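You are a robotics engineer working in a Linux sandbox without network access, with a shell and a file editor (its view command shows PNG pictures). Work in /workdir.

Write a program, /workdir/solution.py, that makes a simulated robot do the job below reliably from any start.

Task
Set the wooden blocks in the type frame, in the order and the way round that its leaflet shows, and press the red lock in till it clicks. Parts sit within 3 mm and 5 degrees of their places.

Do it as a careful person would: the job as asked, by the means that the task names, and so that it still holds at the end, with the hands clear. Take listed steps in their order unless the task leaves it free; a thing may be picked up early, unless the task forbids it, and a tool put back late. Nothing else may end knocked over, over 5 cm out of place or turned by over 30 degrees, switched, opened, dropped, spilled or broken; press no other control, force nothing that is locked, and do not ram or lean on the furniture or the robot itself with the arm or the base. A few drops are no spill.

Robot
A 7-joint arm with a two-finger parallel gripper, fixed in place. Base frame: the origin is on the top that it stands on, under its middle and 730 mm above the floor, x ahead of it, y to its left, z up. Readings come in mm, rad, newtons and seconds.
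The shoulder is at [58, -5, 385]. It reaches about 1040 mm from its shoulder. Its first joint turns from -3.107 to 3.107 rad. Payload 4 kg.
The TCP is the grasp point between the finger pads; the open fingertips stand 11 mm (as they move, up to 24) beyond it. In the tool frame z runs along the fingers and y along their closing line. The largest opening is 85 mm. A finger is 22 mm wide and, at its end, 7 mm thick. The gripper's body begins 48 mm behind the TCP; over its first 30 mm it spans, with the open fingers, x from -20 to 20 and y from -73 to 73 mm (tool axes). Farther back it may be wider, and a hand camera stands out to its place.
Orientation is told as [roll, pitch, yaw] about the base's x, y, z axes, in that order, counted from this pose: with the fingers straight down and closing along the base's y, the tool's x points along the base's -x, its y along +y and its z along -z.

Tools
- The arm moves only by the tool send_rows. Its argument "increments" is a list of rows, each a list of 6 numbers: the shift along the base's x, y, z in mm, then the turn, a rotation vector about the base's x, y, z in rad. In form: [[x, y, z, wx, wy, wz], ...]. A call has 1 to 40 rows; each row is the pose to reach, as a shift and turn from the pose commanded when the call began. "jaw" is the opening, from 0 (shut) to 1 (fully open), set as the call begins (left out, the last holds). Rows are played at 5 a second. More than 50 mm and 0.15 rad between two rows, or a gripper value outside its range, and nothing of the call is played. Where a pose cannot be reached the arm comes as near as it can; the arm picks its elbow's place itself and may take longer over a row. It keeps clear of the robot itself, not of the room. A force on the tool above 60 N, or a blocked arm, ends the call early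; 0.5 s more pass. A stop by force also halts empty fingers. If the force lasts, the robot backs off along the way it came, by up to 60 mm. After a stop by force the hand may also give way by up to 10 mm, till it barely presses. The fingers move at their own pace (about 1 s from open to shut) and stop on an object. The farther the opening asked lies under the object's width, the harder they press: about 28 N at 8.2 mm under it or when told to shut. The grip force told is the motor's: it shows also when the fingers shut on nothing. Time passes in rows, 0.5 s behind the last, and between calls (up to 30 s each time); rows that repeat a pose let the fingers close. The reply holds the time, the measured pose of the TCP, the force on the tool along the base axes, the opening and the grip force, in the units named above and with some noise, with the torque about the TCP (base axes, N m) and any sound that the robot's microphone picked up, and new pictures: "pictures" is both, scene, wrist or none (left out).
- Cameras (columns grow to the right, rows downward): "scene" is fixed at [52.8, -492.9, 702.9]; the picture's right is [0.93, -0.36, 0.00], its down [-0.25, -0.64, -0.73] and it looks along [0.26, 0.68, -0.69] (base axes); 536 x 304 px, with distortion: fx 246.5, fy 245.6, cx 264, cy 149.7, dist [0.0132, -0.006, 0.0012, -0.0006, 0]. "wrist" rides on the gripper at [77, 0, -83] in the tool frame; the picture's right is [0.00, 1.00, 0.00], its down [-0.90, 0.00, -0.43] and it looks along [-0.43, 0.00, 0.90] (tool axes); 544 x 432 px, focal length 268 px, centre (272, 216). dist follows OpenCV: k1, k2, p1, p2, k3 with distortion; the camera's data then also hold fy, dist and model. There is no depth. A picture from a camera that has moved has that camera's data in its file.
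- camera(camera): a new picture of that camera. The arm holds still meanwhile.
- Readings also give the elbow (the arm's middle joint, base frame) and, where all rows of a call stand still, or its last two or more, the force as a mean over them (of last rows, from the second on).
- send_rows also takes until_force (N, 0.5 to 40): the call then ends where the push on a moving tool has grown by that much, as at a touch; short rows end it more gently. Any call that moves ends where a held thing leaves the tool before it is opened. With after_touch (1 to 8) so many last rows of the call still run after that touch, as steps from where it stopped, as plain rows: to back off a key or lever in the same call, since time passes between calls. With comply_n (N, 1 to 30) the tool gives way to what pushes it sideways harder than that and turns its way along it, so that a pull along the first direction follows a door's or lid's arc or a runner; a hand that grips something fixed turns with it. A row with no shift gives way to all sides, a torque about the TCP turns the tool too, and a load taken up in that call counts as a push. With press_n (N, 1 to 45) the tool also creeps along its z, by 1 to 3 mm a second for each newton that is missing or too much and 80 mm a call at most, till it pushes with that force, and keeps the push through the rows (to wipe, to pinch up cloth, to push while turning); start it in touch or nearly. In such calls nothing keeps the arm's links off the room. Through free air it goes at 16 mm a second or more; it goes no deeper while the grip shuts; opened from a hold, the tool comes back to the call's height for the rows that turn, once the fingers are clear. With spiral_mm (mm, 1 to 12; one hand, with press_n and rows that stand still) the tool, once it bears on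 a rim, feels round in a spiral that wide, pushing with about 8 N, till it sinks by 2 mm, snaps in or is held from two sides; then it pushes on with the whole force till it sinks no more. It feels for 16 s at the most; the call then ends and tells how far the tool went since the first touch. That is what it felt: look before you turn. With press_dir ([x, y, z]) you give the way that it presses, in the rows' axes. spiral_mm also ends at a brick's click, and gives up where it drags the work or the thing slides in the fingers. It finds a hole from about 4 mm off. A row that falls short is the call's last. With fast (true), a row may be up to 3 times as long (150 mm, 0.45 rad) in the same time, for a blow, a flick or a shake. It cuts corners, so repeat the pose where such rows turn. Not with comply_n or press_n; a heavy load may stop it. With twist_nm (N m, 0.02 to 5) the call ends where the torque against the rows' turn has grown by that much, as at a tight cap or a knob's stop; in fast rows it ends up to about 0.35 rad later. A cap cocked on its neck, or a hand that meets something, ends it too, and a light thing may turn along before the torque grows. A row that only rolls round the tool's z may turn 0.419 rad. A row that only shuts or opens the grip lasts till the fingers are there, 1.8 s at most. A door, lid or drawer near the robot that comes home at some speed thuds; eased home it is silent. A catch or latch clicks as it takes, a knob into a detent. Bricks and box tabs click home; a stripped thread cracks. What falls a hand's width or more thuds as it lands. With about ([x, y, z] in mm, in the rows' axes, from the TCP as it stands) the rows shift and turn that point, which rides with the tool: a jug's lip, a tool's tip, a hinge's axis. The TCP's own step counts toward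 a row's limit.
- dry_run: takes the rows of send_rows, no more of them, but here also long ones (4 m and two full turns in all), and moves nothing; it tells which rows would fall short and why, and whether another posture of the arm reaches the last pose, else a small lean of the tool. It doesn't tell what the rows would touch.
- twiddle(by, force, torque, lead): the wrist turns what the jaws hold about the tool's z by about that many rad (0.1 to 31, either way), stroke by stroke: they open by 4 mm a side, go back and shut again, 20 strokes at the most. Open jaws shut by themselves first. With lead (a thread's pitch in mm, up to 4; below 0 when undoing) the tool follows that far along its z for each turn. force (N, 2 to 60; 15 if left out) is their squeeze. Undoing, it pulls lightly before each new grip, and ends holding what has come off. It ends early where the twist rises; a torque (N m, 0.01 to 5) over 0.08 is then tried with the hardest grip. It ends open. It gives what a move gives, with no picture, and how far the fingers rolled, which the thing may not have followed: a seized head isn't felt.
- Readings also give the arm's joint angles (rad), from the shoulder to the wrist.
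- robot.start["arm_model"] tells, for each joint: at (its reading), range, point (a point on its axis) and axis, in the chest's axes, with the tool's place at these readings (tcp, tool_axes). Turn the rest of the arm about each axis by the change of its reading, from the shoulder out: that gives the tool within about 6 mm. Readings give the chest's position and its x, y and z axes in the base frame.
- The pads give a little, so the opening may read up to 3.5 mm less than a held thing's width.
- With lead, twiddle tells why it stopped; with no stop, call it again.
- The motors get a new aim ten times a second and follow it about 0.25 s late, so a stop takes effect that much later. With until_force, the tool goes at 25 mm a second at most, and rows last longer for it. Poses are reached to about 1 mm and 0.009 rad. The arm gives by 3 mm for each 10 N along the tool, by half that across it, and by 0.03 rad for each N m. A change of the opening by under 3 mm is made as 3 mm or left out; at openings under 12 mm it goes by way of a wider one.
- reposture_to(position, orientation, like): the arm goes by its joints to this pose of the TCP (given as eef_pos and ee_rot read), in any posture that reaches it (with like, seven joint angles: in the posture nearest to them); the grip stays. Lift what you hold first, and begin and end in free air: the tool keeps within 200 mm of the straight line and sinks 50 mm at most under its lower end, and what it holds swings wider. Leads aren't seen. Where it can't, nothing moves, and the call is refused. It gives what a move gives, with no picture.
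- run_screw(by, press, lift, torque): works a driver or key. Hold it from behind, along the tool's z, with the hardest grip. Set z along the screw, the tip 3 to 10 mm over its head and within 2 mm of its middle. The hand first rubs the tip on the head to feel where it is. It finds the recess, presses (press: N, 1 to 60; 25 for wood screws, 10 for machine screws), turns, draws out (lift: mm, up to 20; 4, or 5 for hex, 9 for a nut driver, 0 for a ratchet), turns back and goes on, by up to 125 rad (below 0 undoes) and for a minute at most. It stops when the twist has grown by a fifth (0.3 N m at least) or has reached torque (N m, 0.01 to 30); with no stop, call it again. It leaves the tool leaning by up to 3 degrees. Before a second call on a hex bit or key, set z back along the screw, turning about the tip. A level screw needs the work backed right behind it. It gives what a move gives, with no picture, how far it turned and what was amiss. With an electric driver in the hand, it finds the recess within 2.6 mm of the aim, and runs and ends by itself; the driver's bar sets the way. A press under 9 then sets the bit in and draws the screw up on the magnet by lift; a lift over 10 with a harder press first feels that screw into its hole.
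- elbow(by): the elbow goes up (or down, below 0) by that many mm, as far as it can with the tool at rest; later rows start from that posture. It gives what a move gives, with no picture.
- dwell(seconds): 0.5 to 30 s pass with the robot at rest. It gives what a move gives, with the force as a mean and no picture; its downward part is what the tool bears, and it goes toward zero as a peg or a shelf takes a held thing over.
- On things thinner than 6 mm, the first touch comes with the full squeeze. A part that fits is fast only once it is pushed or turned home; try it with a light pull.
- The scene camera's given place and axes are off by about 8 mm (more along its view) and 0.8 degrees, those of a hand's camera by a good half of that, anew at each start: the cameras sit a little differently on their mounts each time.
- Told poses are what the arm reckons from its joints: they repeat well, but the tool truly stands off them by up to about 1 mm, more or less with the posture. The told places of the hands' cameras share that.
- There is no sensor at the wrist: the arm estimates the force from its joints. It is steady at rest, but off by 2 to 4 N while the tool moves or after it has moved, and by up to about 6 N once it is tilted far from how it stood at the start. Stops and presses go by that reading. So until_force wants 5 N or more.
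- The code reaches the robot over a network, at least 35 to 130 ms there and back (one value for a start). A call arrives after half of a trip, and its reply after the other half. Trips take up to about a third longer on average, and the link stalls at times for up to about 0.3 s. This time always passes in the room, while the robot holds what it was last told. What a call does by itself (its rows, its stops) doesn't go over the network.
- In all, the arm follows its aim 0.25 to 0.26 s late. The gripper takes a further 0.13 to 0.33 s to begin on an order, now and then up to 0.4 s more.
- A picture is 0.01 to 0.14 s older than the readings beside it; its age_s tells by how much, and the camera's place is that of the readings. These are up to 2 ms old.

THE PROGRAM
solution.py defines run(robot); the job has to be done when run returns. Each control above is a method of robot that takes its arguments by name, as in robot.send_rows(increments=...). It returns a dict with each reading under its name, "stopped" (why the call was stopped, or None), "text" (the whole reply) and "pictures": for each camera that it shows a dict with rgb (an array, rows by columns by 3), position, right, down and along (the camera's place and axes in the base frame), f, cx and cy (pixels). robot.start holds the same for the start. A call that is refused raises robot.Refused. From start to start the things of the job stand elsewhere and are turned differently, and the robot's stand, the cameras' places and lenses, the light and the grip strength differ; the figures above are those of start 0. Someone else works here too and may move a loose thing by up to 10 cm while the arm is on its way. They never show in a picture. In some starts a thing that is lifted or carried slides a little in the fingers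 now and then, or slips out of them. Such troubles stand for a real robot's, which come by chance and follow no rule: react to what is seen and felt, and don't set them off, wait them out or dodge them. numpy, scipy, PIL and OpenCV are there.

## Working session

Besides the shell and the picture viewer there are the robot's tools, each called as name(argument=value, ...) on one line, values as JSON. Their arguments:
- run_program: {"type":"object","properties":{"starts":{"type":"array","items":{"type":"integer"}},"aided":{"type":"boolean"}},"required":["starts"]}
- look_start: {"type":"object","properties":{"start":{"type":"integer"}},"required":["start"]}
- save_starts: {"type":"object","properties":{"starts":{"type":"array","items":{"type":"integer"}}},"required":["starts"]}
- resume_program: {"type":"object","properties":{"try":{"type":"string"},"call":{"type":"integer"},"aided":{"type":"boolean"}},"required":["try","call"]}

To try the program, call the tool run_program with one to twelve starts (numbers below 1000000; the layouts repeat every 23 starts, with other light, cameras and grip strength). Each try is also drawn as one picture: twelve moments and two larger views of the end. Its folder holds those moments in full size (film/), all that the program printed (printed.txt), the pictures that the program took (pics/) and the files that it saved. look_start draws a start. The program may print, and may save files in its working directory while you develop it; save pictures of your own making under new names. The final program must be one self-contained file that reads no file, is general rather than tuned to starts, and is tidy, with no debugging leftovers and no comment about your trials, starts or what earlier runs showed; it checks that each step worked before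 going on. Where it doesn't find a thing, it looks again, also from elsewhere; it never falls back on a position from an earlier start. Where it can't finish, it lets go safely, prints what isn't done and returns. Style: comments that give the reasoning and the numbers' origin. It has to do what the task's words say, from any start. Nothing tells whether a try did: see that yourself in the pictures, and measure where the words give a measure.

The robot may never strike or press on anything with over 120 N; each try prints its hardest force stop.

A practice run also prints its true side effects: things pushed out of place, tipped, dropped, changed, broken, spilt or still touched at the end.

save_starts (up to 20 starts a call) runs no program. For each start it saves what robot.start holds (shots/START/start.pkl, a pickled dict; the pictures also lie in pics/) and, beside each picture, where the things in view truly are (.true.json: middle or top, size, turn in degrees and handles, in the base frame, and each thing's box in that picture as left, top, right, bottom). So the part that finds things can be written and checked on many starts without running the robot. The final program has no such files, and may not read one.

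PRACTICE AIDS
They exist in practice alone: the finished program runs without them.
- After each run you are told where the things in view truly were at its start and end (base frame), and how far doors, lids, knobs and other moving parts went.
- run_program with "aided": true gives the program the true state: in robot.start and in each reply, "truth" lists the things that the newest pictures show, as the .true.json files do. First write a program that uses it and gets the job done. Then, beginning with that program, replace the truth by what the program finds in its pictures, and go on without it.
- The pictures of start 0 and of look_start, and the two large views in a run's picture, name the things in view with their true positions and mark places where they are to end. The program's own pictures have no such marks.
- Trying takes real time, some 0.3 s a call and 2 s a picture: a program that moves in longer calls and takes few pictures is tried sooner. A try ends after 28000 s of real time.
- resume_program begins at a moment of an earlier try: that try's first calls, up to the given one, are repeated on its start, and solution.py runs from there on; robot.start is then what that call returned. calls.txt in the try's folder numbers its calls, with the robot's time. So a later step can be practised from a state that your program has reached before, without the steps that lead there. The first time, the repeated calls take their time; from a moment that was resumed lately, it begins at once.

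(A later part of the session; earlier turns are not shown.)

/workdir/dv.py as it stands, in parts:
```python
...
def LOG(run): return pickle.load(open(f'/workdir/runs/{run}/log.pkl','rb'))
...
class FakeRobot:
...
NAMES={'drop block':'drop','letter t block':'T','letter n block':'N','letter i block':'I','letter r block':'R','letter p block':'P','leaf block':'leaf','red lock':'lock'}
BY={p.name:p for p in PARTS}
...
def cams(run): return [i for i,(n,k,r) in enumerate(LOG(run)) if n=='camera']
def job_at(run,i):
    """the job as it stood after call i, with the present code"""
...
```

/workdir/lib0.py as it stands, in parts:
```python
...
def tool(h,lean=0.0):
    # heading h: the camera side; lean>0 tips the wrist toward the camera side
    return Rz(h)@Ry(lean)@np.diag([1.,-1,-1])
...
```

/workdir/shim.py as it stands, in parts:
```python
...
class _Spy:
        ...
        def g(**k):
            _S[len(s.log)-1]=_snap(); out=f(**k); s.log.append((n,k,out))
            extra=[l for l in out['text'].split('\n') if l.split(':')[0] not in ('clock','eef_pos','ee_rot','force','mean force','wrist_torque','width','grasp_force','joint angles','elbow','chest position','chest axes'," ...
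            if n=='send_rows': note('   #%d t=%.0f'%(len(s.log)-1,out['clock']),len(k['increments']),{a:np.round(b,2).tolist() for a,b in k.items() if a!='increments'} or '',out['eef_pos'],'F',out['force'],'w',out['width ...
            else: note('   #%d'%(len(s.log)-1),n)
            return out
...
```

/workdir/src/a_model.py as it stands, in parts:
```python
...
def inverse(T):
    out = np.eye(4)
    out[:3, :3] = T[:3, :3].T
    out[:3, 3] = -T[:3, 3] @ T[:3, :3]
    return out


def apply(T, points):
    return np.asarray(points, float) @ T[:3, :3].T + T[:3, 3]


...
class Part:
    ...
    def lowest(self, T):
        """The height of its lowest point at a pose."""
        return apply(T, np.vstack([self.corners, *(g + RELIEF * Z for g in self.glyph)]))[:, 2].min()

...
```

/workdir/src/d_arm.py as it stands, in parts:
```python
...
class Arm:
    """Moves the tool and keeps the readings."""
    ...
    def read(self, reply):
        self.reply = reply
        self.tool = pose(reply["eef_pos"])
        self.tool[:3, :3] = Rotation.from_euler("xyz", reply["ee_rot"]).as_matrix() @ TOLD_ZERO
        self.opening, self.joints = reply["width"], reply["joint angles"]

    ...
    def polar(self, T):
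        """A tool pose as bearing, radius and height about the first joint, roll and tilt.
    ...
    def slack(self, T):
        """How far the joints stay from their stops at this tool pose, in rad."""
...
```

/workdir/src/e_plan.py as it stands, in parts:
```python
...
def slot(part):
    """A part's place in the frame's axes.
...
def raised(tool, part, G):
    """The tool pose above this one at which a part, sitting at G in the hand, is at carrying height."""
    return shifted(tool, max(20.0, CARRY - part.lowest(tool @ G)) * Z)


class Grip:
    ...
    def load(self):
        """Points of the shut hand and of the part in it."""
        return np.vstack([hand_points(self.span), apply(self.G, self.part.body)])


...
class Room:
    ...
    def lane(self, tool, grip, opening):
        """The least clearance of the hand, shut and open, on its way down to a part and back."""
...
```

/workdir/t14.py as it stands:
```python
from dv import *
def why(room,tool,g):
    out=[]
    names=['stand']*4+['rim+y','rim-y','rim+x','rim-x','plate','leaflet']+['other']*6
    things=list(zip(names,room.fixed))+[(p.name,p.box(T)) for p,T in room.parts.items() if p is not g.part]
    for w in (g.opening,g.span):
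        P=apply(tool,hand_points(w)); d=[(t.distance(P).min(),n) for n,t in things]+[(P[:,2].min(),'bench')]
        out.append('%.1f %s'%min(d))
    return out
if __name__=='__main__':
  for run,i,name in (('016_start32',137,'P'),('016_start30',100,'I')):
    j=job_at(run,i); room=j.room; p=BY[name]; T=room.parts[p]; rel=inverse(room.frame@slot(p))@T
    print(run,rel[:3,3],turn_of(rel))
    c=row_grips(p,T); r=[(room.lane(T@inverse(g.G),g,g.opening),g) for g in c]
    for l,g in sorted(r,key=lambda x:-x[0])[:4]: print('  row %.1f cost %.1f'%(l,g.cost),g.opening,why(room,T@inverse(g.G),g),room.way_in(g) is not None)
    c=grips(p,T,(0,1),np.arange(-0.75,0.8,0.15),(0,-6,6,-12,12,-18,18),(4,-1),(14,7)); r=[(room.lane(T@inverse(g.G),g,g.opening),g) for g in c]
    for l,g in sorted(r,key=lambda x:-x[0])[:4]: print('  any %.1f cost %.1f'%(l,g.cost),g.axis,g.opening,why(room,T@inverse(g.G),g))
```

run_program(starts=[46,47,48,49,50,51,52,53,54,55,56,57], aided=true)

```text
start 46: the program ran to its end; ended at 354 s after 187 calls; force stops 0; side effects: none; picture: runs/019_start46/film.png
truly, at the start (base frame, mm): drop block middle [492.0, 72.0, 12.0], turned 168.0 degrees; letter t block middle [320.0, 199.0, 12.0], turned -72.0 degrees; letter n block middle [662.0, 216.0, 12.0], turned -72.0 degrees; letter i block middle [174.0, -27.0, 12.0], turned 149.0 degrees; letter r block middle [612.0, 288.0, 12.0], turned -18.0 degrees; letter p block middle [302.0, -189.0, 12.0], turned -27.0 degrees; leaf block middle [342.0, -25.0, 12.0], turned -105.0 degrees; red lock middle [396.0, 66.0, 10.0], turned -51.0 degrees
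truly, at the end (base frame, mm): drop block middle [254.0, 21.0, 20.0], turned 45.0 degrees; letter t block middle [275.0, 41.0, 20.0], turned 45.0 degrees; letter n block middle [300.0, 66.0, 20.0], turned 45.0 degrees; letter i block middle [321.0, 88.0, 20.0], turned 45.0 degrees; letter r block middle [341.0, 108.0, 20.0], turned 45.0 degrees; letter p block middle [366.0, 133.0, 20.0], turned 45.0 degrees; leaf block middle [394.0, 161.0, 20.0], turned 45.0 degrees; red lock middle [419.0, 185.0, 18.0], turned 45.0 degrees; type leaflet middle [230.0, 339.0, 133.0], turned 56.0 degrees; scrap tray middle [650.0, 417.0, 13.0], turned 45.0 degrees
truly, parts that move: kit box inner wall turns from 90 (shut) to 0 (open) degrees: 0 at the start, 0 to 0 on the way, 0 at the end; kit box wall top turns from 90 (shut) to 0 (open) degrees: -0 at the start, -0 to -0 on the way, -0 at the end

start 47: the program ran to its end; ended at 276 s after 147 calls; force stops 0; side effects: none; picture: runs/019_start47/film.png
truly, at the start (base frame, mm): drop block middle [390.0, 298.0, 12.0], turned -31.0 degrees; letter t block middle [460.0, 83.0, 12.0], turned -42.0 degrees; letter n block middle [462.0, -28.0, 12.0], turned -131.0 degrees; letter i block middle [173.0, -25.0, 12.0], turned 20.0 degrees; letter r block middle [354.0, -3.0, 12.0], turned -61.0 degrees; letter p block middle [236.0, -176.0, 12.0], turned -96.0 degrees; leaf block middle [567.0, 137.0, 12.0], turned -3.0 degrees; red lock middle [285.0, -60.0, 10.0], turned 49.0 degrees
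truly, at the end (base frame, mm): drop block middle [254.0, 21.0, 20.0], turned 45.0 degrees; letter t block middle [275.0, 42.0, 20.0], turned 45.0 degrees; letter n block middle [301.0, 67.0, 20.0], turned -135.0 degrees; letter i block middle [321.0, 88.0, 20.0], turned 45.0 degrees; letter r block middle [341.0, 108.0, 20.0], turned 45.0 degrees; letter p block middle [366.0, 133.0, 20.0], turned 45.0 degrees; leaf block middle [394.0, 161.0, 20.0], turned 45.0 degrees; red lock middle [419.0, 185.0, 18.0], turned -135.0 degrees; type leaflet middle [163.0, 408.0, 133.0], turned 41.0 degrees; scrap tray middle [651.0, 417.0, 13.0], turned 45.0 degrees
truly, parts that move: kit box inner wall turns from 90 (shut) to 0 (open) degrees: 0 at the start, 0 to 0 on the way, 0 at the end; kit box wall top turns from 90 (shut) to 0 (open) degrees: -0 at the start, -0 to -0 on the way, -0 at the end; kit box left front ear turns from 90 (shut) to 0 (open) degrees: -0 at the start, -0 to -0 on the way, -0 at the end; kit box front wall turns from 90 (shut) to 0 (open) degrees: -0 at the start, -0 to -0 on the way, -0 at the end

start 48: the program ran to its end; ended at 367 s after 191 calls; force stops 0; side effects: none; picture: runs/019_start48/film.png
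truly, at the start (base frame, mm): drop block middle [644.0, -277.0, 12.0], turned -115.0 degrees; letter t block middle [479.0, -304.0, 12.0], turned -136.0 degrees; letter n block middle [241.0, -294.0, 12.0], turned -161.0 degrees; letter i block middle [397.0, -290.0, 12.0], turned 86.0 degrees; letter r block middle [632.0, -166.0, 12.0], turned -147.0 degrees; letter p block middle [297.0, -95.0, 12.0], turned 126.0 degrees; leaf block middle [184.0, -376.0, 12.0], turned 139.0 degrees; red lock middle [546.0, -102.0, 10.0], turned 27.0 degrees
truly, at the end (base frame, mm): drop block middle [244.0, -215.0, 20.0], turned 0.0 degrees; letter t block middle [274.0, -215.0, 20.0], turned 0.0 degrees; letter n block middle [309.0, -215.0, 20.0], turned 0.0 degrees; letter i block middle [339.0, -215.0, 20.0], turned 0.0 degrees; letter r block middle [367.0, -215.0, 20.0], turned 0.0 degrees; letter p block middle [403.0, -215.0, 20.0], turned 0.0 degrees; leaf block middle [442.0, -215.0, 20.0], turned 0.0 degrees; red lock middle [477.0, -215.0, 18.0], turned 0.0 degrees; type leaflet middle [432.0, 70.0, 133.0], turned -4.0 degrees; scrap tray middle [805.0, -215.0, 13.0], turned 0.0 degrees

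start 49: the program ran to its end; ended at 249 s after 137 calls; force stops 0; side effects: none; picture: runs/019_start49/film.png
truly, at the start (base frame, mm): drop block middle [358.0, 434.0, 12.0], turned -107.0 degrees; letter t block middle [93.0, 319.0, 12.0], turned 85.0 degrees; letter n block middle [183.0, 452.0, 12.0], turned 132.0 degrees; letter i block middle [585.0, 315.0, 12.0], turned -43.0 degrees; letter r block middle [468.0, 182.0, 12.0], turned -139.0 degrees; letter p block middle [571.0, 477.0, 12.0], turned -126.0 degrees; leaf block middle [475.0, 484.0, 12.0], turned 122.0 degrees; red lock middle [282.0, 404.0, 10.0], turned 67.0 degrees; type leaflet middle [454.0, 16.0, 133.0], turned -175.0 degrees
truly, at the end (base frame, mm): drop block middle [456.0, 315.0, 20.0], turned -180.0 degrees; letter t block middle [426.0, 315.0, 20.0], turned 180.0 degrees; letter n block middle [391.0, 315.0, 20.0], turned 0.0 degrees; letter i block middle [361.0, 315.0, 20.0], turned 0.0 degrees; letter r block middle [332.0, 315.0, 20.0], turned -180.0 degrees; letter p block middle [297.0, 315.0, 20.0], turned 180.0 degrees; leaf block middle [258.0, 315.0, 20.0], turned 180.0 degrees; red lock middle [223.0, 315.0, 18.0], turned 0.0 degrees; scrap tray middle [-105.0, 315.0, 13.0], turned 180.0 degrees; type leaflet middle [454.0, 16.0, 133.0], turned -175.0 degrees
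truly, parts that move: kit box inner wall turns from 90 (shut) to 0 (open) degrees: 0 at the start, 0 to 0 on the way, 0 at the end; kit box wall top turns from 90 (shut) to 0 (open) degrees: -0 at the start, -0 to -0 on the way, -0 at the end; kit box front wall turns from 90 (shut) to 0 (open) degrees: -0 at the start, -0 to -0 on the way, -0 at the end; kit box left front ear turns from 90 (shut) to 0 (open) degrees: -0 at the start, -0 to -0 on the way, -0 at the end

start 50: the program ran to its end; ended at 293 s after 158 calls; force stops 0; side effects: none; picture: runs/019_start50/film.png
truly, at the start (base frame, mm): drop block middle [599.0, 73.0, 12.0], turned 82.0 degrees; letter t block middle [556.0, 180.0, 12.0], turned 65.0 degrees; letter n block middle [356.0, 156.0, 12.0], turned -51.0 degrees; letter i block middle [247.0, -68.0, 12.0], turned -114.0 degrees; letter r block middle [473.0, 319.0, 12.0], turned 94.0 degrees; letter p block middle [477.0, 67.0, 12.0], turned -84.0 degrees; leaf block middle [461.0, -85.0, 12.0], turned 142.0 degrees; red lock middle [592.0, 243.0, 10.0], turned -140.0 degrees; type leaflet middle [252.0, 314.0, 133.0], turned 48.0 degrees; scrap tray middle [686.0, 382.0, 13.0], turned 45.0 degrees
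truly, at the end (base frame, mm): drop block middle [290.0, -15.0, 20.0], turned 45.0 degrees; letter t block middle [310.0, 6.0, 20.0], turned 45.0 degrees; letter n block middle [335.0, 31.0, 20.0], turned 45.0 degrees; letter i block middle [356.0, 52.0, 20.0], turned -135.0 degrees; letter r block middle [376.0, 72.0, 20.0], turned 45.0 degrees; letter p block middle [401.0, 97.0, 20.0], turned 45.0 degrees; leaf block middle [429.0, 126.0, 20.0], turned 45.0 degrees; red lock middle [454.0, 150.0, 18.0], turned -135.0 degrees; type leaflet middle [252.0, 314.0, 133.0], turned 48.0 degrees; scrap tray middle [686.0, 382.0, 13.0], turned 45.0 degrees

start 51: the program ran to its end; ended at 368 s after 203 calls; force stops 0; side effects: none; picture: runs/019_start51/film.png
truly, at the start (base frame, mm): drop block middle [703.0, 283.0, 12.0], turned -144.0 degrees; letter t block middle [390.0, 351.0, 12.0], turned -73.0 degrees; letter n block middle [426.0, 98.0, 12.0], turned -47.0 degrees; letter i block middle [197.0, 95.0, 12.0], turned -102.0 degrees; letter r block middle [582.0, 105.0, 12.0], turned -136.0 degrees; letter p block middle [505.0, 90.0, 12.0], turned 47.0 degrees; leaf block middle [247.0, 184.0, 12.0], turned -111.0 degrees; red lock middle [619.0, 347.0, 10.0], turned -138.0 degrees; type leaflet middle [204.0, 465.0, 133.0], turned 40.0 degrees; scrap tray middle [686.0, 453.0, 13.0], turned 45.0 degrees
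truly, at the end (base frame, mm): drop block middle [290.0, 56.0, 20.0], turned 45.0 degrees; letter t block middle [310.0, 77.0, 20.0], turned 46.0 degrees; letter n block middle [335.0, 102.0, 20.0], turned 46.0 degrees; letter i block middle [356.0, 123.0, 20.0], turned -134.0 degrees; letter r block middle [376.0, 143.0, 20.0], turned 46.0 degrees; letter p block middle [401.0, 168.0, 20.0], turned 46.0 degrees; leaf block middle [429.0, 195.0, 20.0], turned 46.0 degrees; red lock middle [454.0, 221.0, 18.0], turned -135.0 degrees; type leaflet middle [204.0, 465.0, 133.0], turned 40.0 degrees; scrap tray middle [686.0, 453.0, 13.0], turned 45.0 degrees

start 52: the program ran to its end; ended at 295 s after 158 calls; force stops 0; side effects: none; picture: runs/019_start52/film.png
truly, at the start (base frame, mm): drop block middle [192.0, 439.0, 12.0], turned 78.0 degrees; letter t block middle [375.0, 413.0, 12.0], turned -157.0 degrees; letter n block middle [367.0, 570.0, 12.0], turned -162.0 degrees; letter i block middle [331.0, 91.0, 12.0], turned -66.0 degrees; letter r block middle [113.0, 393.0, 12.0], turned -158.0 degrees; letter p block middle [188.0, 94.0, 12.0], turned 74.0 degrees; leaf block middle [420.0, 269.0, 12.0], turned 155.0 degrees; red lock middle [456.0, 543.0, 10.0], turned 144.0 degrees; type leaflet middle [-66.0, 641.0, 134.0], turned 83.0 degrees
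truly, at the end (base frame, mm): drop block middle [265.0, 194.0, 20.0], turned 90.0 degrees; letter t block middle [265.0, 223.0, 20.0], turned 90.0 degrees; letter n block middle [265.0, 259.0, 20.0], turned -90.0 degrees; letter i block middle [265.0, 288.0, 20.0], turned 90.0 degrees; letter r block middle [265.0, 316.0, 20.0], turned 90.0 degrees; letter p block middle [265.0, 352.0, 20.0], turned 90.0 degrees; leaf block middle [265.0, 392.0, 20.0], turned 90.0 degrees; red lock middle [265.0, 427.0, 18.0], turned -90.0 degrees; scrap tray middle [265.0, 755.0, 13.0], turned 90.0 degrees; type leaflet middle [-66.0, 641.0, 134.0], turned 83.0 degrees
truly, parts that move: kit box inner wall turns from 90 (shut) to 0 (open) degrees: 0 at the start, 0 to 0 on the way, 0 at the end; kit box wall top turns from 90 (shut) to 0 (open) degrees: -0 at the start, -0 to -0 on the way, -0 at the end

start 53: the program ran to its end; ended at 350 s after 187 calls; force stops 0; side effects: none; picture: runs/019_start53/film.png
truly, at the start (base frame, mm): drop block middle [581.0, 2.0, 12.0], turned -48.0 degrees; letter t block middle [472.0, 472.0, 12.0], turned -149.0 degrees; letter n block middle [720.0, 144.0, 12.0], turned 150.0 degrees; letter i block middle [261.0, -56.0, 12.0], turned -60.0 degrees; letter r block middle [570.0, 78.0, 12.0], turned -50.0 degrees; letter p block middle [179.0, -17.0, 12.0], turned -141.0 degrees; leaf block middle [431.0, -51.0, 12.0], turned -176.0 degrees; red lock middle [580.0, 299.0, 10.0], turned 120.0 degrees; type leaflet middle [309.0, 233.0, 133.0], turned 46.0 degrees; scrap tray middle [721.0, 417.0, 13.0], turned 45.0 degrees
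truly, at the end (base frame, mm): drop block middle [325.0, 21.0, 20.0], turned 45.0 degrees; letter t block middle [345.0, 41.0, 20.0], turned 45.0 degrees; letter n block middle [370.0, 67.0, 20.0], turned -135.0 degrees; letter i block middle [391.0, 87.0, 20.0], turned -135.0 degrees; letter r block middle [412.0, 108.0, 20.0], turned 45.0 degrees; letter p block middle [438.0, 133.0, 20.0], turned 45.0 degrees; leaf block middle [465.0, 161.0, 20.0], turned 45.0 degrees; red lock middle [489.0, 185.0, 18.0], turned -135.0 degrees; type leaflet middle [309.0, 233.0, 133.0], turned 46.0 degrees; scrap tray middle [721.0, 417.0, 13.0], turned 45.0 degrees
truly, parts that move: kit box inner wall turns from 90 (shut) to 0 (open) degrees: 0 at the start, 0 to 0 on the way, 0 at the end; kit box wall top turns from 90 (shut) to 0 (open) degrees: -0 at the start, -0 to -0 on the way, -0 at the end; kit box left front ear turns from 90 (shut) to 0 (open) degrees: -0 at the start, -0 to -0 on the way, -0 at the end; kit box front wall turns from 90 (shut) to 0 (open) degrees: -0 at the start, -0 to -0 on the way, -0 at the end

start 54: the program ran to its end; ended at 262 s after 149 calls; force stops 0; side effects: none; picture: runs/019_start54/film.png
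truly, at the start (base frame, mm): drop block middle [285.0, 439.0, 12.0], turned -92.0 degrees; letter t block middle [34.0, 499.0, 12.0], turned -88.0 degrees; letter n block middle [200.0, 477.0, 12.0], turned -55.0 degrees; letter i block middle [291.0, 193.0, 12.0], turned -54.0 degrees; letter r block middle [484.0, 181.0, 12.0], turned 16.0 degrees; letter p block middle [589.0, 481.0, 12.0], turned -115.0 degrees; leaf block middle [386.0, 422.0, 12.0], turned 18.0 degrees; red lock middle [95.0, 276.0, 10.0], turned 81.0 degrees; scrap tray middle [-105.0, 315.0, 13.0], turned 180.0 degrees; long clamp bar middle [-290.0, 455.0, 5.0], turned -178.0 degrees
truly, at the end (base frame, mm): drop block middle [456.0, 315.0, 20.0], turned 180.0 degrees; letter t block middle [426.0, 315.0, 20.0], turned 180.0 degrees; letter n block middle [391.0, 315.0, 20.0], turned 180.0 degrees; letter i block middle [361.0, 315.0, 20.0], turned 0.0 degrees; letter r block middle [333.0, 315.0, 20.0], turned 180.0 degrees; letter p block middle [298.0, 315.0, 20.0], turned 180.0 degrees; leaf block middle [258.0, 315.0, 20.0], turned 180.0 degrees; red lock middle [223.0, 315.0, 18.0], turned 0.0 degrees; scrap tray middle [-105.0, 315.0, 13.0], turned 180.0 degrees; type leaflet middle [466.0, 35.0, 133.0], turned 180.0 degrees
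truly, parts that move: kit box inner wall turns from 90 (shut) to 0 (open) degrees: 0 at the start, 0 to 0 on the way, 0 at the end; kit box wall top turns from 90 (shut) to 0 (open) degrees: -0 at the start, -0 to -0 on the way, -0 at the end; kit box left front ear turns from 90 (shut) to 0 (open) degrees: -0 at the start, -0 to -0 on the way, -0 at the end; kit box front wall turns from 90 (shut) to 0 (open) degrees: -0 at the start, -0 to -0 on the way, -0 at the end

start 55: the program ran to its end; ended at 253 s after 136 calls; force stops 0; side effects: none; picture: runs/019_start55/film.png
truly, at the start (base frame, mm): drop block middle [218.0, 402.0, 12.0], turned 94.0 degrees; letter t block middle [79.0, 436.0, 12.0], turned 164.0 degrees; letter n block middle [416.0, 405.0, 12.0], turned 171.0 degrees; letter i block middle [306.0, 435.0, 12.0], turned 118.0 degrees; letter r block middle [303.0, 198.0, 12.0], turned 100.0 degrees; letter p block middle [380.0, 197.0, 12.0], turned 22.0 degrees; leaf block middle [634.0, 419.0, 12.0], turned -72.0 degrees; red lock middle [197.0, 461.0, 10.0], turned -84.0 degrees; type leaflet middle [450.0, 31.0, 133.0], turned 174.0 degrees
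truly, at the end (base frame, mm): drop block middle [455.0, 315.0, 20.0], turned 180.0 degrees; letter t block middle [426.0, 315.0, 20.0], turned -180.0 degrees; letter n block middle [391.0, 315.0, 20.0], turned -180.0 degrees; letter i block middle [361.0, 315.0, 20.0], turned 0.0 degrees; letter r block middle [333.0, 315.0, 20.0], turned -180.0 degrees; letter p block middle [297.0, 315.0, 20.0], turned 180.0 degrees; leaf block middle [258.0, 315.0, 20.0], turned 180.0 degrees; red lock middle [223.0, 315.0, 18.0], turned 180.0 degrees; scrap tray middle [-105.0, 315.0, 13.0], turned 180.0 degrees; type leaflet middle [450.0, 31.0, 133.0], turned 174.0 degrees
truly, parts that move: kit box inner wall turns from 90 (shut) to 0 (open) degrees: 0 at the start, 0 to 0 on the way, 0 at the end; kit box wall top turns from 90 (shut) to 0 (open) degrees: -0 at the start, -0 to -0 on the way, -0 at the end; kit box left front ear turns from 90 (shut) to 0 (open) degrees: -0 at the start, -0 to -0 on the way, -0 at the end; kit box front wall turns from 90 (shut) to 0 (open) degrees: -0 at the start, -0 to -0 on the way, -0 at the end

start 56: the program ran to its end; ended at 291 s after 149 calls; force stops 0; side effects: none; picture: runs/019_start56/film.png
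truly, at the start (base frame, mm): drop block middle [634.0, 129.0, 12.0], turned -165.0 degrees; letter t block middle [512.0, 91.0, 12.0], turned -89.0 degrees; letter n block middle [556.0, 14.0, 12.0], turned 10.0 degrees; letter i block middle [179.0, 81.0, 12.0], turned -79.0 degrees; letter r block middle [509.0, 367.0, 12.0], turned -65.0 degrees; letter p block middle [414.0, -50.0, 12.0], turned 21.0 degrees; leaf block middle [446.0, 13.0, 12.0], turned -135.0 degrees; red lock middle [303.0, 169.0, 10.0], turned -174.0 degrees
truly, at the end (base frame, mm): drop block middle [289.0, -14.0, 20.0], turned 45.0 degrees; letter t block middle [310.0, 6.0, 20.0], turned 45.0 degrees; letter n block middle [336.0, 32.0, 20.0], turned 45.0 degrees; letter i block middle [356.0, 53.0, 20.0], turned -135.0 degrees; letter r block middle [376.0, 73.0, 20.0], turned 45.0 degrees; letter p block middle [402.0, 98.0, 20.0], turned 45.0 degrees; leaf block middle [429.0, 126.0, 20.0], turned 45.0 degrees; red lock middle [454.0, 150.0, 18.0], turned -135.0 degrees; type leaflet middle [224.0, 316.0, 133.0], turned 54.0 degrees; scrap tray middle [686.0, 382.0, 13.0], turned 45.0 degrees

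start 57: the program ran to its end; ended at 335 s after 176 calls; force stops 0; side effects: none; picture: runs/019_start57/film.png
truly, at the start (base frame, mm): drop block middle [595.0, 392.0, 12.0], turned 25.0 degrees; letter t block middle [707.0, 275.0, 12.0], turned 66.0 degrees; letter n block middle [561.0, 12.0, 12.0], turned -90.0 degrees; letter i block middle [289.0, 151.0, 12.0], turned 33.0 degrees; letter r block middle [602.0, 232.0, 12.0], turned 116.0 degrees; letter p block middle [391.0, -157.0, 12.0], turned 120.0 degrees; leaf block middle [452.0, -43.0, 12.0], turned -36.0 degrees; red lock middle [591.0, 87.0, 10.0], turned 175.0 degrees
truly, at the end (base frame, mm): drop block middle [325.0, 21.0, 20.0], turned 45.0 degrees; letter t block middle [345.0, 42.0, 20.0], turned 45.0 degrees; letter n block middle [371.0, 67.0, 20.0], turned 45.0 degrees; letter i block middle [392.0, 88.0, 20.0], turned 45.0 degrees; letter r block middle [411.0, 108.0, 20.0], turned 45.0 degrees; letter p block middle [436.0, 133.0, 20.0], turned 45.0 degrees; leaf block middle [464.0, 160.0, 20.0], turned 45.0 degrees; red lock middle [489.0, 185.0, 18.0], turned -135.0 degrees; type leaflet middle [276.0, 388.0, 133.0], turned 39.0 degrees; scrap tray middle [721.0, 417.0, 13.0], turned 45.0 degrees
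truly, parts that move: kit box inner wall turns from 90 (shut) to 0 (open) degrees: 0 at the start, 0 to 0 on the way, 0 at the end
```

```bash
cd /workdir && export OMP_NUM_THREADS=1 OPENBLAS_NUM_THREADS=1 && python3 rep.py $(cd runs; ls -d 019_*) | grep -v 'TAKE\|^[0-9]* down \[.* [012]\.[0-9]* *\]' | cut -c1-125
```

```text
== 019_start46
18 LOST drop
28 EXAMINE [258.75 34.38 10.5 ] 3 drop 0.86 [268.97 33.37 24.39] [-0.31 -0.1 0.95] 7.89 <true [269  34  25] y81 t17>
34 SET DOWN drop [ 320.08 -109.91 10.5 ] [0. 0. 1.]
90 SET DOWN I [ 320.08 -109.91 10.5 ] [0. 0. 1.]
97 UNWOUND [-0.278, 0.497, 0.033, 2.391, -0.049, 0.253, -1.499]
163 LOST lock
167  FOUND lock <true [394  65  10] y-51 t0>
183 pressed -0.6 snap
== 019_start47
62 SET DOWN I [ 321.85 -137.65 10.5 ] [0. 0. 1.]
143 pressed -0.3 snap
== 019_start48
22 down 0 [ 6.2 -1.08 10.6 ]
22 LOST drop
32 EXAMINE [ 246.49 -220.13 10.5 ] 3 drop 0.85 [ 250.97 -215.11 18.27] [0.01 0.02 1. ] 7.18 <true [ 250 -215   20] y0 t0>
79  FORGET I 0.13 0.0 <true [ 324 -359   12] y88 t0>
79  FOUND I <true [ 324 -359   12] y88 t0>
100 LOST R
104  FOUND R <true [ 641 -167   12] y-143 t0>
125 SET DOWN P [ 320.51 -115.38 10.5 ] [0. 0. 1.]
126 LOST P
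130  FOUND P <true [ 309 -105   12] y83 t0>
151 SET DOWN leaf [ 179.93 -375.06 10.5 ] [0. 0. 1.]
187 pressed -0.6 snap
== 019_start49
127 down [-0.77 -0.59 9.4 ]
   #128 t=234 5 {'press_n': 9, 'press_dir': [0, 0, -1], 'spiral_mm': 3} [222.4, 314.7, 42.0] F [-0.4, 2.1, 2.7] w 49.9 ['the 
128 spiral [-1.38 0.15 1.49]
133 pressed -0.6 snap
== 019_start50
62 SET DOWN I [ 314.93 -130.41 10.5 ] [0. 0. 1.]
118 SET DOWN leaf [470.34 -87.42 10.5 ] [0. 0. 1.]
154 pressed -0.4 snap
== 019_start51
17 SET DOWN drop [625.45 253.56 10.5 ] [0. 0. 1.]
59 LOST N
63  FOUND N <true [425  87  12] y-34 t0>
70 LOST N
80 EXAMINE [360.44 123.12 10.5 ] 3 N 0.8 [355.34 116.48 24.14] [ 0.05 -0.2 0.98] 7.82 <true [355 116  25] y34 t12>
116 SET DOWN R [598.29 111.91 10.5 ] [0. 0. 1.]
157 SET DOWN leaf [272.25 208.32 10.5 ] [0. 0. 1.]
196 pressed -0.3 snap
== 019_start52
17 SET DOWN drop [165.75 469.4 10.5 ] [0. 0. 1.]
103 SET DOWN P [325.48 89.28 10.5 ] [0. 0. 1.]
154 pressed -0.4 snap
== 019_start53
32  FOUND T <true [472 472  12] y-149 t0>
38 SET DOWN T [490.96 442.29 10.5 ] [0. 0. 1.]
49 SET DOWN T [490.96 442.29 10.5 ] [0. 0. 1.]
121 SET DOWN P [ 307.9 -137.79 10.5 ] [0. 0. 1.]
147 SET DOWN leaf [420.92 -52.79 10.5 ] [0. 0. 1.]
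183 pressed -0.3 snap
== 019_start54
64 SET DOWN I [358.95 214.46 10.5 ] [0. 0. 1.]
145 pressed -0.4 snap
== 019_start55
132 pressed -0.4 snap
== 019_start56
28 UNWOUND [-0.319, 0.499, -0.007, 2.386, 0.002, 0.258, -1.44]
51 in hand 0.93 [-0.58 0.39 1.08] [-0.15 0.15 -0.01]
64 SET DOWN I [370.25 208.23 10.5 ] [0. 0. 1.]
145 pressed -0.5 snap
== 019_start57
18 LOST drop
28 EXAMINE [369.81 60.22 10.5 ] 3 drop 0.73 [372.72 59.98 23.78] [ 0.05 -0.23 0.97] 7.09 <true [373  59  25] y43 t14>
96 in hand 0.86 [-1.18 -0.12 -4.13] [ 0.09 -0.04 0.05]
99 down 0 [6.1 0.44 2.07]
109 SET DOWN P [ 393.19 -165.81 10.5 ] [0. 0. 1.]
121 LOST P
125  FOUND P <true [ 399 -147   12] y39 t0>
166 down [ 1.62 -0.17 15.62]
167 spiral [ 2.3 -0.65 4. ]
172 pressed -0.4 snap
```

```bash
cd /workdir && export OMP_NUM_THREADS=1 OPENBLAS_NUM_THREADS=1 && python3 rep.py 019_start48 14 25 v | cut -c1-200; python3 rep.py 019_start53 30 60 v | grep -v '^[0-9]* fit [^T]' | cut -c1-160;  python3 rep.py 019_start57 160 172 v | cut -c1-160
```

```text
   #14 t=63 1  [644.7, -277.7, 58.7] F [-0.1, 0.5, -1.4] w 64.5
   #15 t=65 9 {'until_force': 8} [644.2, -277.4, 32.5] F [0.1, 0.0, -0.2] w 64.5
   #16 t=66 1 {'jaw': 0.47} [644.2, -277.6, 32.5] F [0.0, -0.1, -0.1] w 50.0
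   #17 t=68 4  [644.1, -277.8, 74.1] F [-0.6, 0.3, -2.3] w 50.0
   #18 t=75 33  [249.8, -215.0, 74.3] F [0.4, -0.1, -1.5] w 50.0
   #19 camera
19 in hand 1.00 [-0.53 -0.53 0. ] [ 0.02 0.07 -0.02]
19 frame 0.96 [ 0.01 -0.55 -0. ] [-0. -0. -0.08]
   #20 t=77 6 {'until_force': 8} [251.1, -215.3, 53.7] F [-1.2, 0.5, -1.2] w 50.0
   #21 t=78 1  [251.1, -215.2, 53.6] F [-1.2, 0.5, -1.2] w 50.0
   #22 t=80 11 {'until_force': 6} [251.2, -216.4, 51.1] F [0.0, -0.5, 1.9] w 40.3 ["stopped in row 5: the force on the tool changed by as much as was 
22 down 0 [ 6.2 -1.08 10.6 ]
22 LOST drop
   #23 t=81 1 {'jaw': 0.68} [251.4, -215.5, 49.8] F [-0.3, 1.0, -1.6] w 58.4
   #24 t=81 1  [251.7, -215.8, 74.1] F [-1.0, -0.9, -0.6] w 58.4
   #25 t=90 34 {'jaw': 1.0} [280.5, -214.2, 169.3] F [-0.2, -0.1, -0.3] w 85.3
   #30 camera
   #31 t=93 14 {'jaw': 1.0} [632.7, 329.7, 170.0] F [1.0, -1.7, 1.2] w 85.2
   #32 camera
32 fit T ['0.96'] [470.54 472.48 10.5 ] -148.57 0.0 <true [472 472  12] y-149 t0>
32  FOUND T <true [472 472  12] y-149 t0>
32 TAKE T axis 1 cost 0.3 <true [472 472  12] y-149 t0>
   #33 t=97 9 {'jaw': 0.75} [470.5, 471.9, 74.7] F [1.4, -0.6, 1.3] w 64.4
   #34 camera
34 fit T ['0.97'] [471.29 472.27 10.5 ] -148.66 0.0 <true [472 472  12] y-149 t0>
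34 recognise [('T', 0.85)]
   #35 t=98 1  [472.7, 473.1, 59.2] F [0.4, -1.0, 1.6] w 64.4
   #36 t=101 9 {'until_force': 8} [470.7, 471.7, 32.6] F [0.4, -0.5, 1.5] w 64.4
   #37 t=102 1 {'jaw': 0.47} [470.8, 471.8, 32.6] F [0.4, -0.7, 1.8] w 50.0
   #38 t=103 4  [470.2, 472.0, 74.4] F [0.6, -1.3, 0.7] w 50.0
38 SET DOWN T [490.96 442.29 10.5 ] [0. 0. 1.]
   #39 t=104 2  [489.5, 441.3, 73.8] F [1.3, -0.9, -0.6] w 50.0
   #40 camera
40 in hand 0.90 [ 0.33 -0.21 0. ] [ 0.1 -0. 0.1]
   #41 t=109 18 {'until_force': 6} [491.0, 442.3, 32.5] F [0.5, -0.7, 1.7] w 50.0 ["stopped in row 18: the force on the tool changed by as much as was
   #42 t=110 1 {'jaw': 0.75} [491.0, 442.3, 32.4] F [0.4, -0.7, 1.4] w 64.0
   #43 t=111 2  [490.8, 441.7, 74.4] F [0.2, -0.8, 0.9] w 64.0
43 TAKE T axis 1 cost 0.3 <true [491 443  12] y-135 t0>
   #44 t=112 1 {'jaw': 0.75} [490.7, 442.0, 74.4] F [0.2, -0.8, 0.9] w 64.0
   #45 camera
45 fit T ['0.97'] [491.19 442.83 10.5 ] -134.68 0.0 <true [491 443  12] y-135 t0>
45 recognise [('T', 0.88), ('I', 0.62), ('T', 0.62)]
   #46 t=114 1  [491.2, 443.2, 59.1] F [1.1, -0.9, 1.4] w 64.0
   #47 t=116 9 {'until_force': 8} [491.0, 442.9, 32.2] F [-0.6, -1.0, 1.8] w 64.0
   #48 t=118 1 {'jaw': 0.47} [490.9, 442.7, 32.3] F [-0.6, -1.1, 2.3] w 50.0
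   #49 t=119 4  [490.8, 442.2, 73.9] F [0.1, -1.7, 1.3] w 50.0
49 SET DOWN T [490.96 442.29 10.5 ] [0. 0. 1.]
   #50 t=120 1  [490.6, 441.5, 74.6] F [0.4, -1.2, 0.8] w 50.0
   #51 camera
51 in hand 0.91 [ 0.18 -0.13 0. ] [ 0.1 -0.06 0.02]
   #52 t=125 19 {'until_force': 6} [490.6, 442.4, 32.1] F [-0.2, -0.2, 2.2] w 50.0 ["stopped in row 19: the force on the tool changed by as much as wa
   #53 t=126 1 {'jaw': 0.75} [490.6, 442.4, 32.0] F [0.0, -0.1, 1.8] w 63.6
   #54 t=127 2  [489.6, 442.1, 73.9] F [0.1, -1.0, -0.2] w 63.6
54 TAKE T axis 1 cost 0.3 <true [491 443  12] y-135 t0>
   #55 t=128 1 {'jaw': 0.75} [490.3, 442.2, 75.0] F [-0.4, -1.0, 0.2] w 63.6
   #56 camera
56 fit T ['1.00'] [490.93 442.93 10.5 ] -134.81 0.0 <true [491 443  12] y-135 t0>
56 recognise [('T', 0.89), ('T', 0.62), ('I', 0.62)]
   #57 t=130 1  [491.7, 442.9, 58.2] F [-0.7, -1.1, 1.7] w 63.6
   #58 t=132 9 {'until_force': 8} [490.3, 443.1, 32.5] F [0.6, -0.2, 2.0] w 63.6
   #59 t=134 1 {'jaw': 0.47} [490.8, 442.9, 32.9] F [1.0, -0.4, 3.3] w 50.0
   #60 t=135 4  [490.3, 443.0, 75.4] F [0.7, -1.0, 0.0] w 50.0
   #160 t=293 1 {'jaw': 0.47} [591.3, 87.7, 32.6] F [-0.3, -0.6, 0.2] w 49.9
   #161 t=295 4  [590.7, 87.4, 74.5] F [-0.3, -0.6, -1.6] w 49.9
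   #162 t=297 7  [492.9, 190.8, 74.4] F [1.0, -0.2, -1.5] w 49.9
   #163 camera
163 in hand 0.85 [ 1.29 1.47 -0.01] [-0.02 0.04 0.02]
163 frame 0.83 [-0.25 -0.37 -0. ] [-0. -0. -0.71]
   #164 t=299 5 {'until_force': 8} [491.8, 188.2, 57.5] F [-0.7, -0.1, 3.8] w 49.9
   #165 t=300 4 {'until_force': 8} [488.5, 185.0, 56.9] F [0.5, 2.5, 3.0] w 49.9
   #166 t=301 11 {'until_force': 6} [488.7, 185.1, 56.2] F [0.4, 2.9, 2.7] w 49.9 ["stopped in row 3: the force on the tool changed by as much as was 
166 down [ 1.62 -0.17 15.62]
   #167 t=320 5 {'press_n': 9, 'press_dir': [0, 0, -1], 'spiral_mm': 3} [489.7, 185.4, 44.6] F [0.3, -0.4, 10.2] w 49.9 ['the tool went since the firs
167 spiral [ 2.3 -0.65 4. ]
   #168 t=322 1 {'jaw': 0.68} [489.4, 185.3, 44.7] F [0.0, 0.0, 1.6] w 58.1
   #169 t=322 1  [489.0, 185.5, 70.8] F [-1.2, 0.6, -1.1] w 58.1
   #170 t=324 1 {'jaw': 0.0} [489.3, 185.6, 70.5] F [-1.1, 0.2, -0.5] w 0.0
   #171 t=325 1  [489.9, 187.2, 62.8] F [-1.2, -1.7, 0.4] w 0.0
   #172 t=331 25 {'until_force': 30} [489.5, 187.5, 52.6] F [-1.1, -1.0, 3.4] w 0.0 ['heard: snap', "stopped in row 25: the force on the tool changed 
172 pressed -0.4 snap
```

```bash
cd /workdir && export OMP_NUM_THREADS=1 OPENBLAS_NUM_THREADS=1 && cat > t19.py <<'E'
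from dv import *
import re,glob,os
for d in sorted(glob.glob('runs/019_*')+glob.glob('runs/018_*')):
    run=os.path.basename(d); L=LOG(run); S=pickle.load(open(d+'/states.pkl','rb')); line=''; F=S[len(L)-1]['frame']
    tl=[t for t in L[-1][2].get('truth') or [] if t['name']=='red lock']
    for k in cams(run):
        a,b=S[k-1],S[k]
        if a['held'] and b['held'] and abs(apply(inverse(F),a['aim'][:3,3])[1])<15 and abs(apply(inverse(F),a['aim'][:3,3])[0])<130:
            arm=Arm(FakeRobot(L[0][2])); arm.read(L[k-1][2]); t=[t for t in L[k][2]['truth'] if NAMES.get(t['name'])==a['held'][0]]
            if not t: continue
            e=[(inverse(F)@arm.tool@h['held'][1])[:2,3]-apply(inverse(F),t[0]['centre'])[:2] for h in (a,b)]
            line+=' %s %.1f>%.1f'%(a['held'][0][:2],e[0][0],e[1][0])
    fe=apply(inverse(F),tl[0]['centre'])[:2]-(117,0) if tl else ''
    print(run[4:],line,'| pin',fe)
E
python3 t19.py; python3 - <<'E'
from t14 import *
j=job_at('019_start53',38); g=j.held; room=j.room; place=room.frame@slot(g.part); tool=place@inverse(g.G); g.opening=58
print(room.lane(tool,g,58),why(room,tool,g),j.arm.slack(tool),j.arm.polar(tool), why(room,raised(tool,g.part,g.G),g))
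E
```

```text
start23  T -0.3>0.1 N 0.2>0.4 I 0.7>0.4 R 0.7>0.6 P 0.2>-0.2 le 0.5>0.6 lo -0.0>0.8 | pin [-0.81  0.17]
start24  dr 1.2>0.2 T -0.6>-0.6 N 0.2>0.6 N 0.3>-0.2 I -0.2>-0.5 R -0.6>-0.6 P -0.2>-0.3 le 0.1>-0.0 lo -0.3>1.2 lo 0.5>0.8 | pin [-0.58 -0.48]
start25  dr -0.2>-0.6 T 0.8>-0.4 N -0.6>-0.5 | pin [ 70.51 111.74]
start46  dr -0.6>-0.9 T 0.6>-0.5 N 1.1>-0.7 I -0.8>-0.5 R -0.9>-1.0 P -0.3>-0.2 le 0.0>-0.9 lo 0.9>0.1 | pin [0.75 0.04]
start47  dr -0.7>-1.1 T -0.1>-0.8 N 0.2>-0.5 I -0.6>-0.8 R -0.3>-0.5 P -0.2>-1.1 le -1.0>-0.9 lo -0.3>-0.5 | pin [ 0.06 -0.95]
start48  dr 1.0>0.4 dr -0.5>-0.3 T 0.6>0.7 N -0.2>-0.3 I 0.5>0.6 R -0.1>-0.4 P -0.8>0.1 le -0.3>-0.7 lo -0.2>0.4 | pin [-0.29  0.73]
start49  dr 0.4>0.6 T 1.1>1.3 N 1.2>1.4 I 1.4>1.5 R 1.2>1.1 P -0.0>0.3 le 0.7>0.4 lo 1.7>0.7 | pin [-1.22 -0.96]
start50  dr 1.2>0.0 T 0.4>0.3 N -0.5>-0.6 I 0.1>-0.6 R -0.2>-0.3 P -0.6>-0.5 le 0.2>-0.3 lo 1.4>0.5 | pin [-0.02 -1.13]
start51  dr 0.7>-0.4 T -0.1>0.2 N 0.0>-0.1 I 0.9>0.4 R 1.2>0.6 P 0.8>0.1 le 1.0>0.9 lo 1.4>1.4 | pin [-0.47 -0.64]
start52  dr 0.0>0.2 T -0.3>-0.5 N -0.4>-0.1 I 0.2>-0.0 R 0.5>0.3 P -0.5>-0.1 le 0.0>0.2 lo 1.1>0.3 | pin [0.67 0.72]
start53  dr -0.3>-0.3 T -0.3>-0.1 N -0.1>0.1 I 0.1>-0.3 R -0.4>-0.5 P 0.2>0.1 le -0.8>-1.0 lo 0.3>0.6 | pin [-0.56 -0.29]
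start54  dr 0.3>1.1 T 0.2>0.8 N -0.0>0.3 I -0.1>0.4 I 1.0>1.0 R 0.4>0.7 P 0.9>0.6 le 0.9>0.4 lo -0.4>-0.3 | pin [-0.89 -0.32]
start55  dr 0.3>-0.7 T 0.7>-0.1 N -0.1>-0.6 I 0.0>0.2 R -0.1>-0.7 P 0.2>-0.8 le 0.2>-0.2 lo 0.0>-0.5 | pin [0.47 0.13]
start56  dr 0.7>-0.1 T -0.1>0.1 N -0.2>-1.2 I -0.9>-1.9 R -1.7>-0.9 P -0.3>-1.0 le 0.4>-0.8 lo -1.1>-1.1 | pin [ 1.  -0.4]
start57  dr -0.1>-0.0 T 0.4>-0.1 N -0.2>-0.5 I 0.1>-0.3 R 1.4>0.5 P -0.6>-0.7 le 0.5>-0.0 lo 0.9>2.8 | pin [-0.44 -1.01]
-inf ['3.2 rim+y', '1.5 rim+y'] 0.1528871904440683 [  0.15 289.17  40.6   -2.5   -0.     0.  ] ['24.9 drop', '22.8 drop']
```

```bash
cd /workdir && export OMP_NUM_THREADS=1 OPENBLAS_NUM_THREADS=1 && cat > t20.py <<'E'
from dv import *
import glob,os
downs=[];takes=0;blocked=[];pre=[]
for d in sorted(glob.glob('runs/01[6-9]_*')):
    run=os.path.basename(d); L=LOG(run); S=pickle.load(open(d+'/states.pkl','rb')); arm=Arm(FakeRobot(L[0][2]))
    for i,(n,k,r) in enumerate(L):
        if 'until_force' not in k: continue
        h=S[i-1]['held']; arm.read(r)
        if h and k['until_force']==6 and len(k['increments'])>14:
            downs.append((round(BY[h[0]].lowest(arm.tool@h[1]),1),run[1:3]+run[-2:],i))
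        if not h and k['until_force']==8:
            takes+=1
            if r['stopped']: blocked.append((run,i))
        if h and k['until_force']==8 and k['increments'][-1][2]<-10 and r['stopped']: pre.append((run,i,r['width']))
print(len(downs),[(float(a),b,c) for a,b,c in sorted(downs)[-8:]],[(float(a),b,c) for a,b,c in sorted(downs)[:3]]); print(takes,blocked,pre)
E
python3 t20.py
```

```text
61 [(1.4, '1824', 204), (1.5, '1728', 67), (1.5, '1728', 78), (1.6, '1824', 71), (2.0, '1626', 317), (2.2, '1728', 192), (2.9, '1732', 257), (3.5, '1730', 198)] [(-1.8, '1728', 100), (-1.3, '1732', 271), (-0.6, '1728', 277)]
265 [] []
```

```bash
cd /workdir && ls && wc -l src/*.py shim.py && cat build.sh ed.py shim.py
```

```text
__pycache__
build.sh
cal.py
cal2.py
cal3.py
dev.py
dv.py
ed.py
lib0.py
pics
rep.py
rp.py
runs
shim.py
shots
solution.py
src
src_v1
src_v2
start0
t1.py
t10.py
t11.py
t12.py
t13.py
t14.py
t15.py
t16.py
t17.py
t18.py
t19.py
t2.py
t20.py
t3.py
t4.py
t5.py
t6.py
t7.py
t8.py
t9.py
tmp
  300 src/a_model.py
  279 src/b_vision.py
  238 src/c_parts.py
  154 src/d_arm.py
  269 src/e_plan.py
  459 src/f_job.py
   66 shim.py
 1765 total
cd /workdir; cat src/*.py shim.py > solution.py; python3 -m py_compile solution.py
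def sub(f,a,b):
    f='/workdir/src/'+[x for x in __import__('os').listdir('/workdir/src') if x.startswith(f)][0]
    s=open(f).read(); assert s.count(a)==1,(f,s.count(a),a); open(f,'w').write(s.replace(a,b))
def between(f,a,b,new):
    f='/workdir/src/'+[x for x in __import__('os').listdir('/workdir/src') if x.startswith(f)][0]
    s=open(f).read(); i=s.index(a); j=s.index(b,i) if b else len(s); open(f,'w').write(s[:i]+new+s[j:])


# ---- development shim (not part of the final program)
import pickle as _pk, traceback as _tb
np.set_printoptions(precision=2,suppress=True,linewidth=200)
_out=open('notes.txt','w')
def note(*a): print(*[np.round(x,2) if isinstance(x,(float,tuple)) else x for x in a],file=_out,flush=True)
class _Spy:
    def __init__(s, r): s._r=r; s.start=r.start; s.Refused=r.Refused; s.log=[('start',{},r.start)]
    def __getattr__(s, n):
        f=getattr(s._r,n)
        def g(**k):
            _S[len(s.log)-1]=_snap(); out=f(**k); s.log.append((n,k,out))
            extra=[l for l in out['text'].split('\n') if l.split(':')[0] not in ('clock','eef_pos','ee_rot','force','mean force','wrist_torque','width','grasp_force','joint angles','elbow','chest position','chest axes',"joints allow a turn about the tool's z of",'stops so far')]
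            if n=='send_rows': note('   #%d t=%.0f'%(len(s.log)-1,out['clock']),len(k['increments']),{a:np.round(b,2).tolist() for a,b in k.items() if a!='increments'} or '',out['eef_pos'],'F',out['force'],'w',out['width'],[e[:130] for e in extra] or '')
            else: note('   #%d'%(len(s.log)-1),n)
            return out
        return g
_S={}; _jobs=[]; _init=Job.__init__
def _i2(s,r): _jobs.append(s); _init(s,r)
Job.__init__=_i2
def _snap():
    j=_jobs[0]; return dict(frame=j.room.frame,leaflet=j.room.leaflet,mount=j.arm.mount,aim=j.arm.aim,parts={p.name:T for p,T in j.parts.items()},held=j.held and (j.held.part.name,j.held.G))
_run=run
def run(robot):
    spy=_Spy(robot)
    try: _run(spy)
    except Exception: print(_tb.format_exc())
    finally: _pk.dump(spy.log,open('log.pkl','wb')); _S[len(spy.log)-1]=_snap(); _pk.dump(_S,open('states.pkl','wb'))
DROP=0; TILT=0; SEED=2; LOCKOFF=0; ROW=0
if DROP or TILT:
    _carry=Job.carry; _done=set()
    def _c(s,place):
        g=s.held; rng=np.random.default_rng(int(abs(s.scout.first_tool[:3,3].sum()*10))+PARTS.index(g.part)*7+SEED)
        u=rng.random()
        if g.part not in _done and s.room.way_in(g) is not None and u<DROP:
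            _done.add(g.part)
            if ROW and PARTS.index(g.part)>0: place=s.room.frame@pose((rng.uniform(-110,slot(g.part)[0,3]-20),rng.uniform(-12,12),18.5),rng.uniform(-.5,.5)*Z)@inverse(s.room.frame@slot(g.part))@place
            poses=s.room.route(raised(place@inverse(g.G),g.part,g.G),g.load())
            if poses:
                k=max(0,len(poses)-1-int(rng.integers(0,3))*(not ROW))
                if k and not s.arm.follow(poses[:k]): return s.holding() and False
                P=shifted(poses[k],np.r_[rng.uniform(-12,12,2),0])
                s.arm.follow([P]); s.arm.follow([P],jaw=(g.span+8)/85); note('INJECTED DROP',g.part.name)
                return s.holding() and False
        elif g.part not in _done and s.room.way_in(g) is not None and (u<DROP+TILT or TILT and g.part is LOCK):
            _done.add(g.part)
            for _ in range(60):
                P=shifted(s.arm.aim,np.r_[rng.uniform(-60,60,2),rng.uniform(5,40)])@pose(turn=rng.uniform(0.9,1.5)*Y)
                P=P if rng.random()<0.5 else turned(P,rng.uniform(-1,1)*Z)
                land=(P@g.G)[:3,3]*(1,1,0)+12*Z
                if not s.arm.reaches(P) or s.room.clearance(P,g.load())<10 or s.room.clearance(pose(land),np.array([[x,y,0.] for x in (-40,0,40) for y in (-40,0,40)]))<5: continue
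                poses=s.room.route(P,g.load())
                if poses:
                    if not s.arm.follow(poses): return s.holding() and False
                    s.arm.follow([P],jaw=(g.span+14)/85); note('INJECTED TILT',g.part.name)
                    return s.holding() and False
        return _carry(s,place)
    Job.carry=_c
if LOCKOFF:
    _check=Job.check_grip
    def _k(s,view):
        ok=_check(s,view)
        if s.held.part is LOCK: s.held.G=shifted(s.held.G,np.array([LOCKOFF,0,0.]))
        return ok
    Job.check_grip=_k
```

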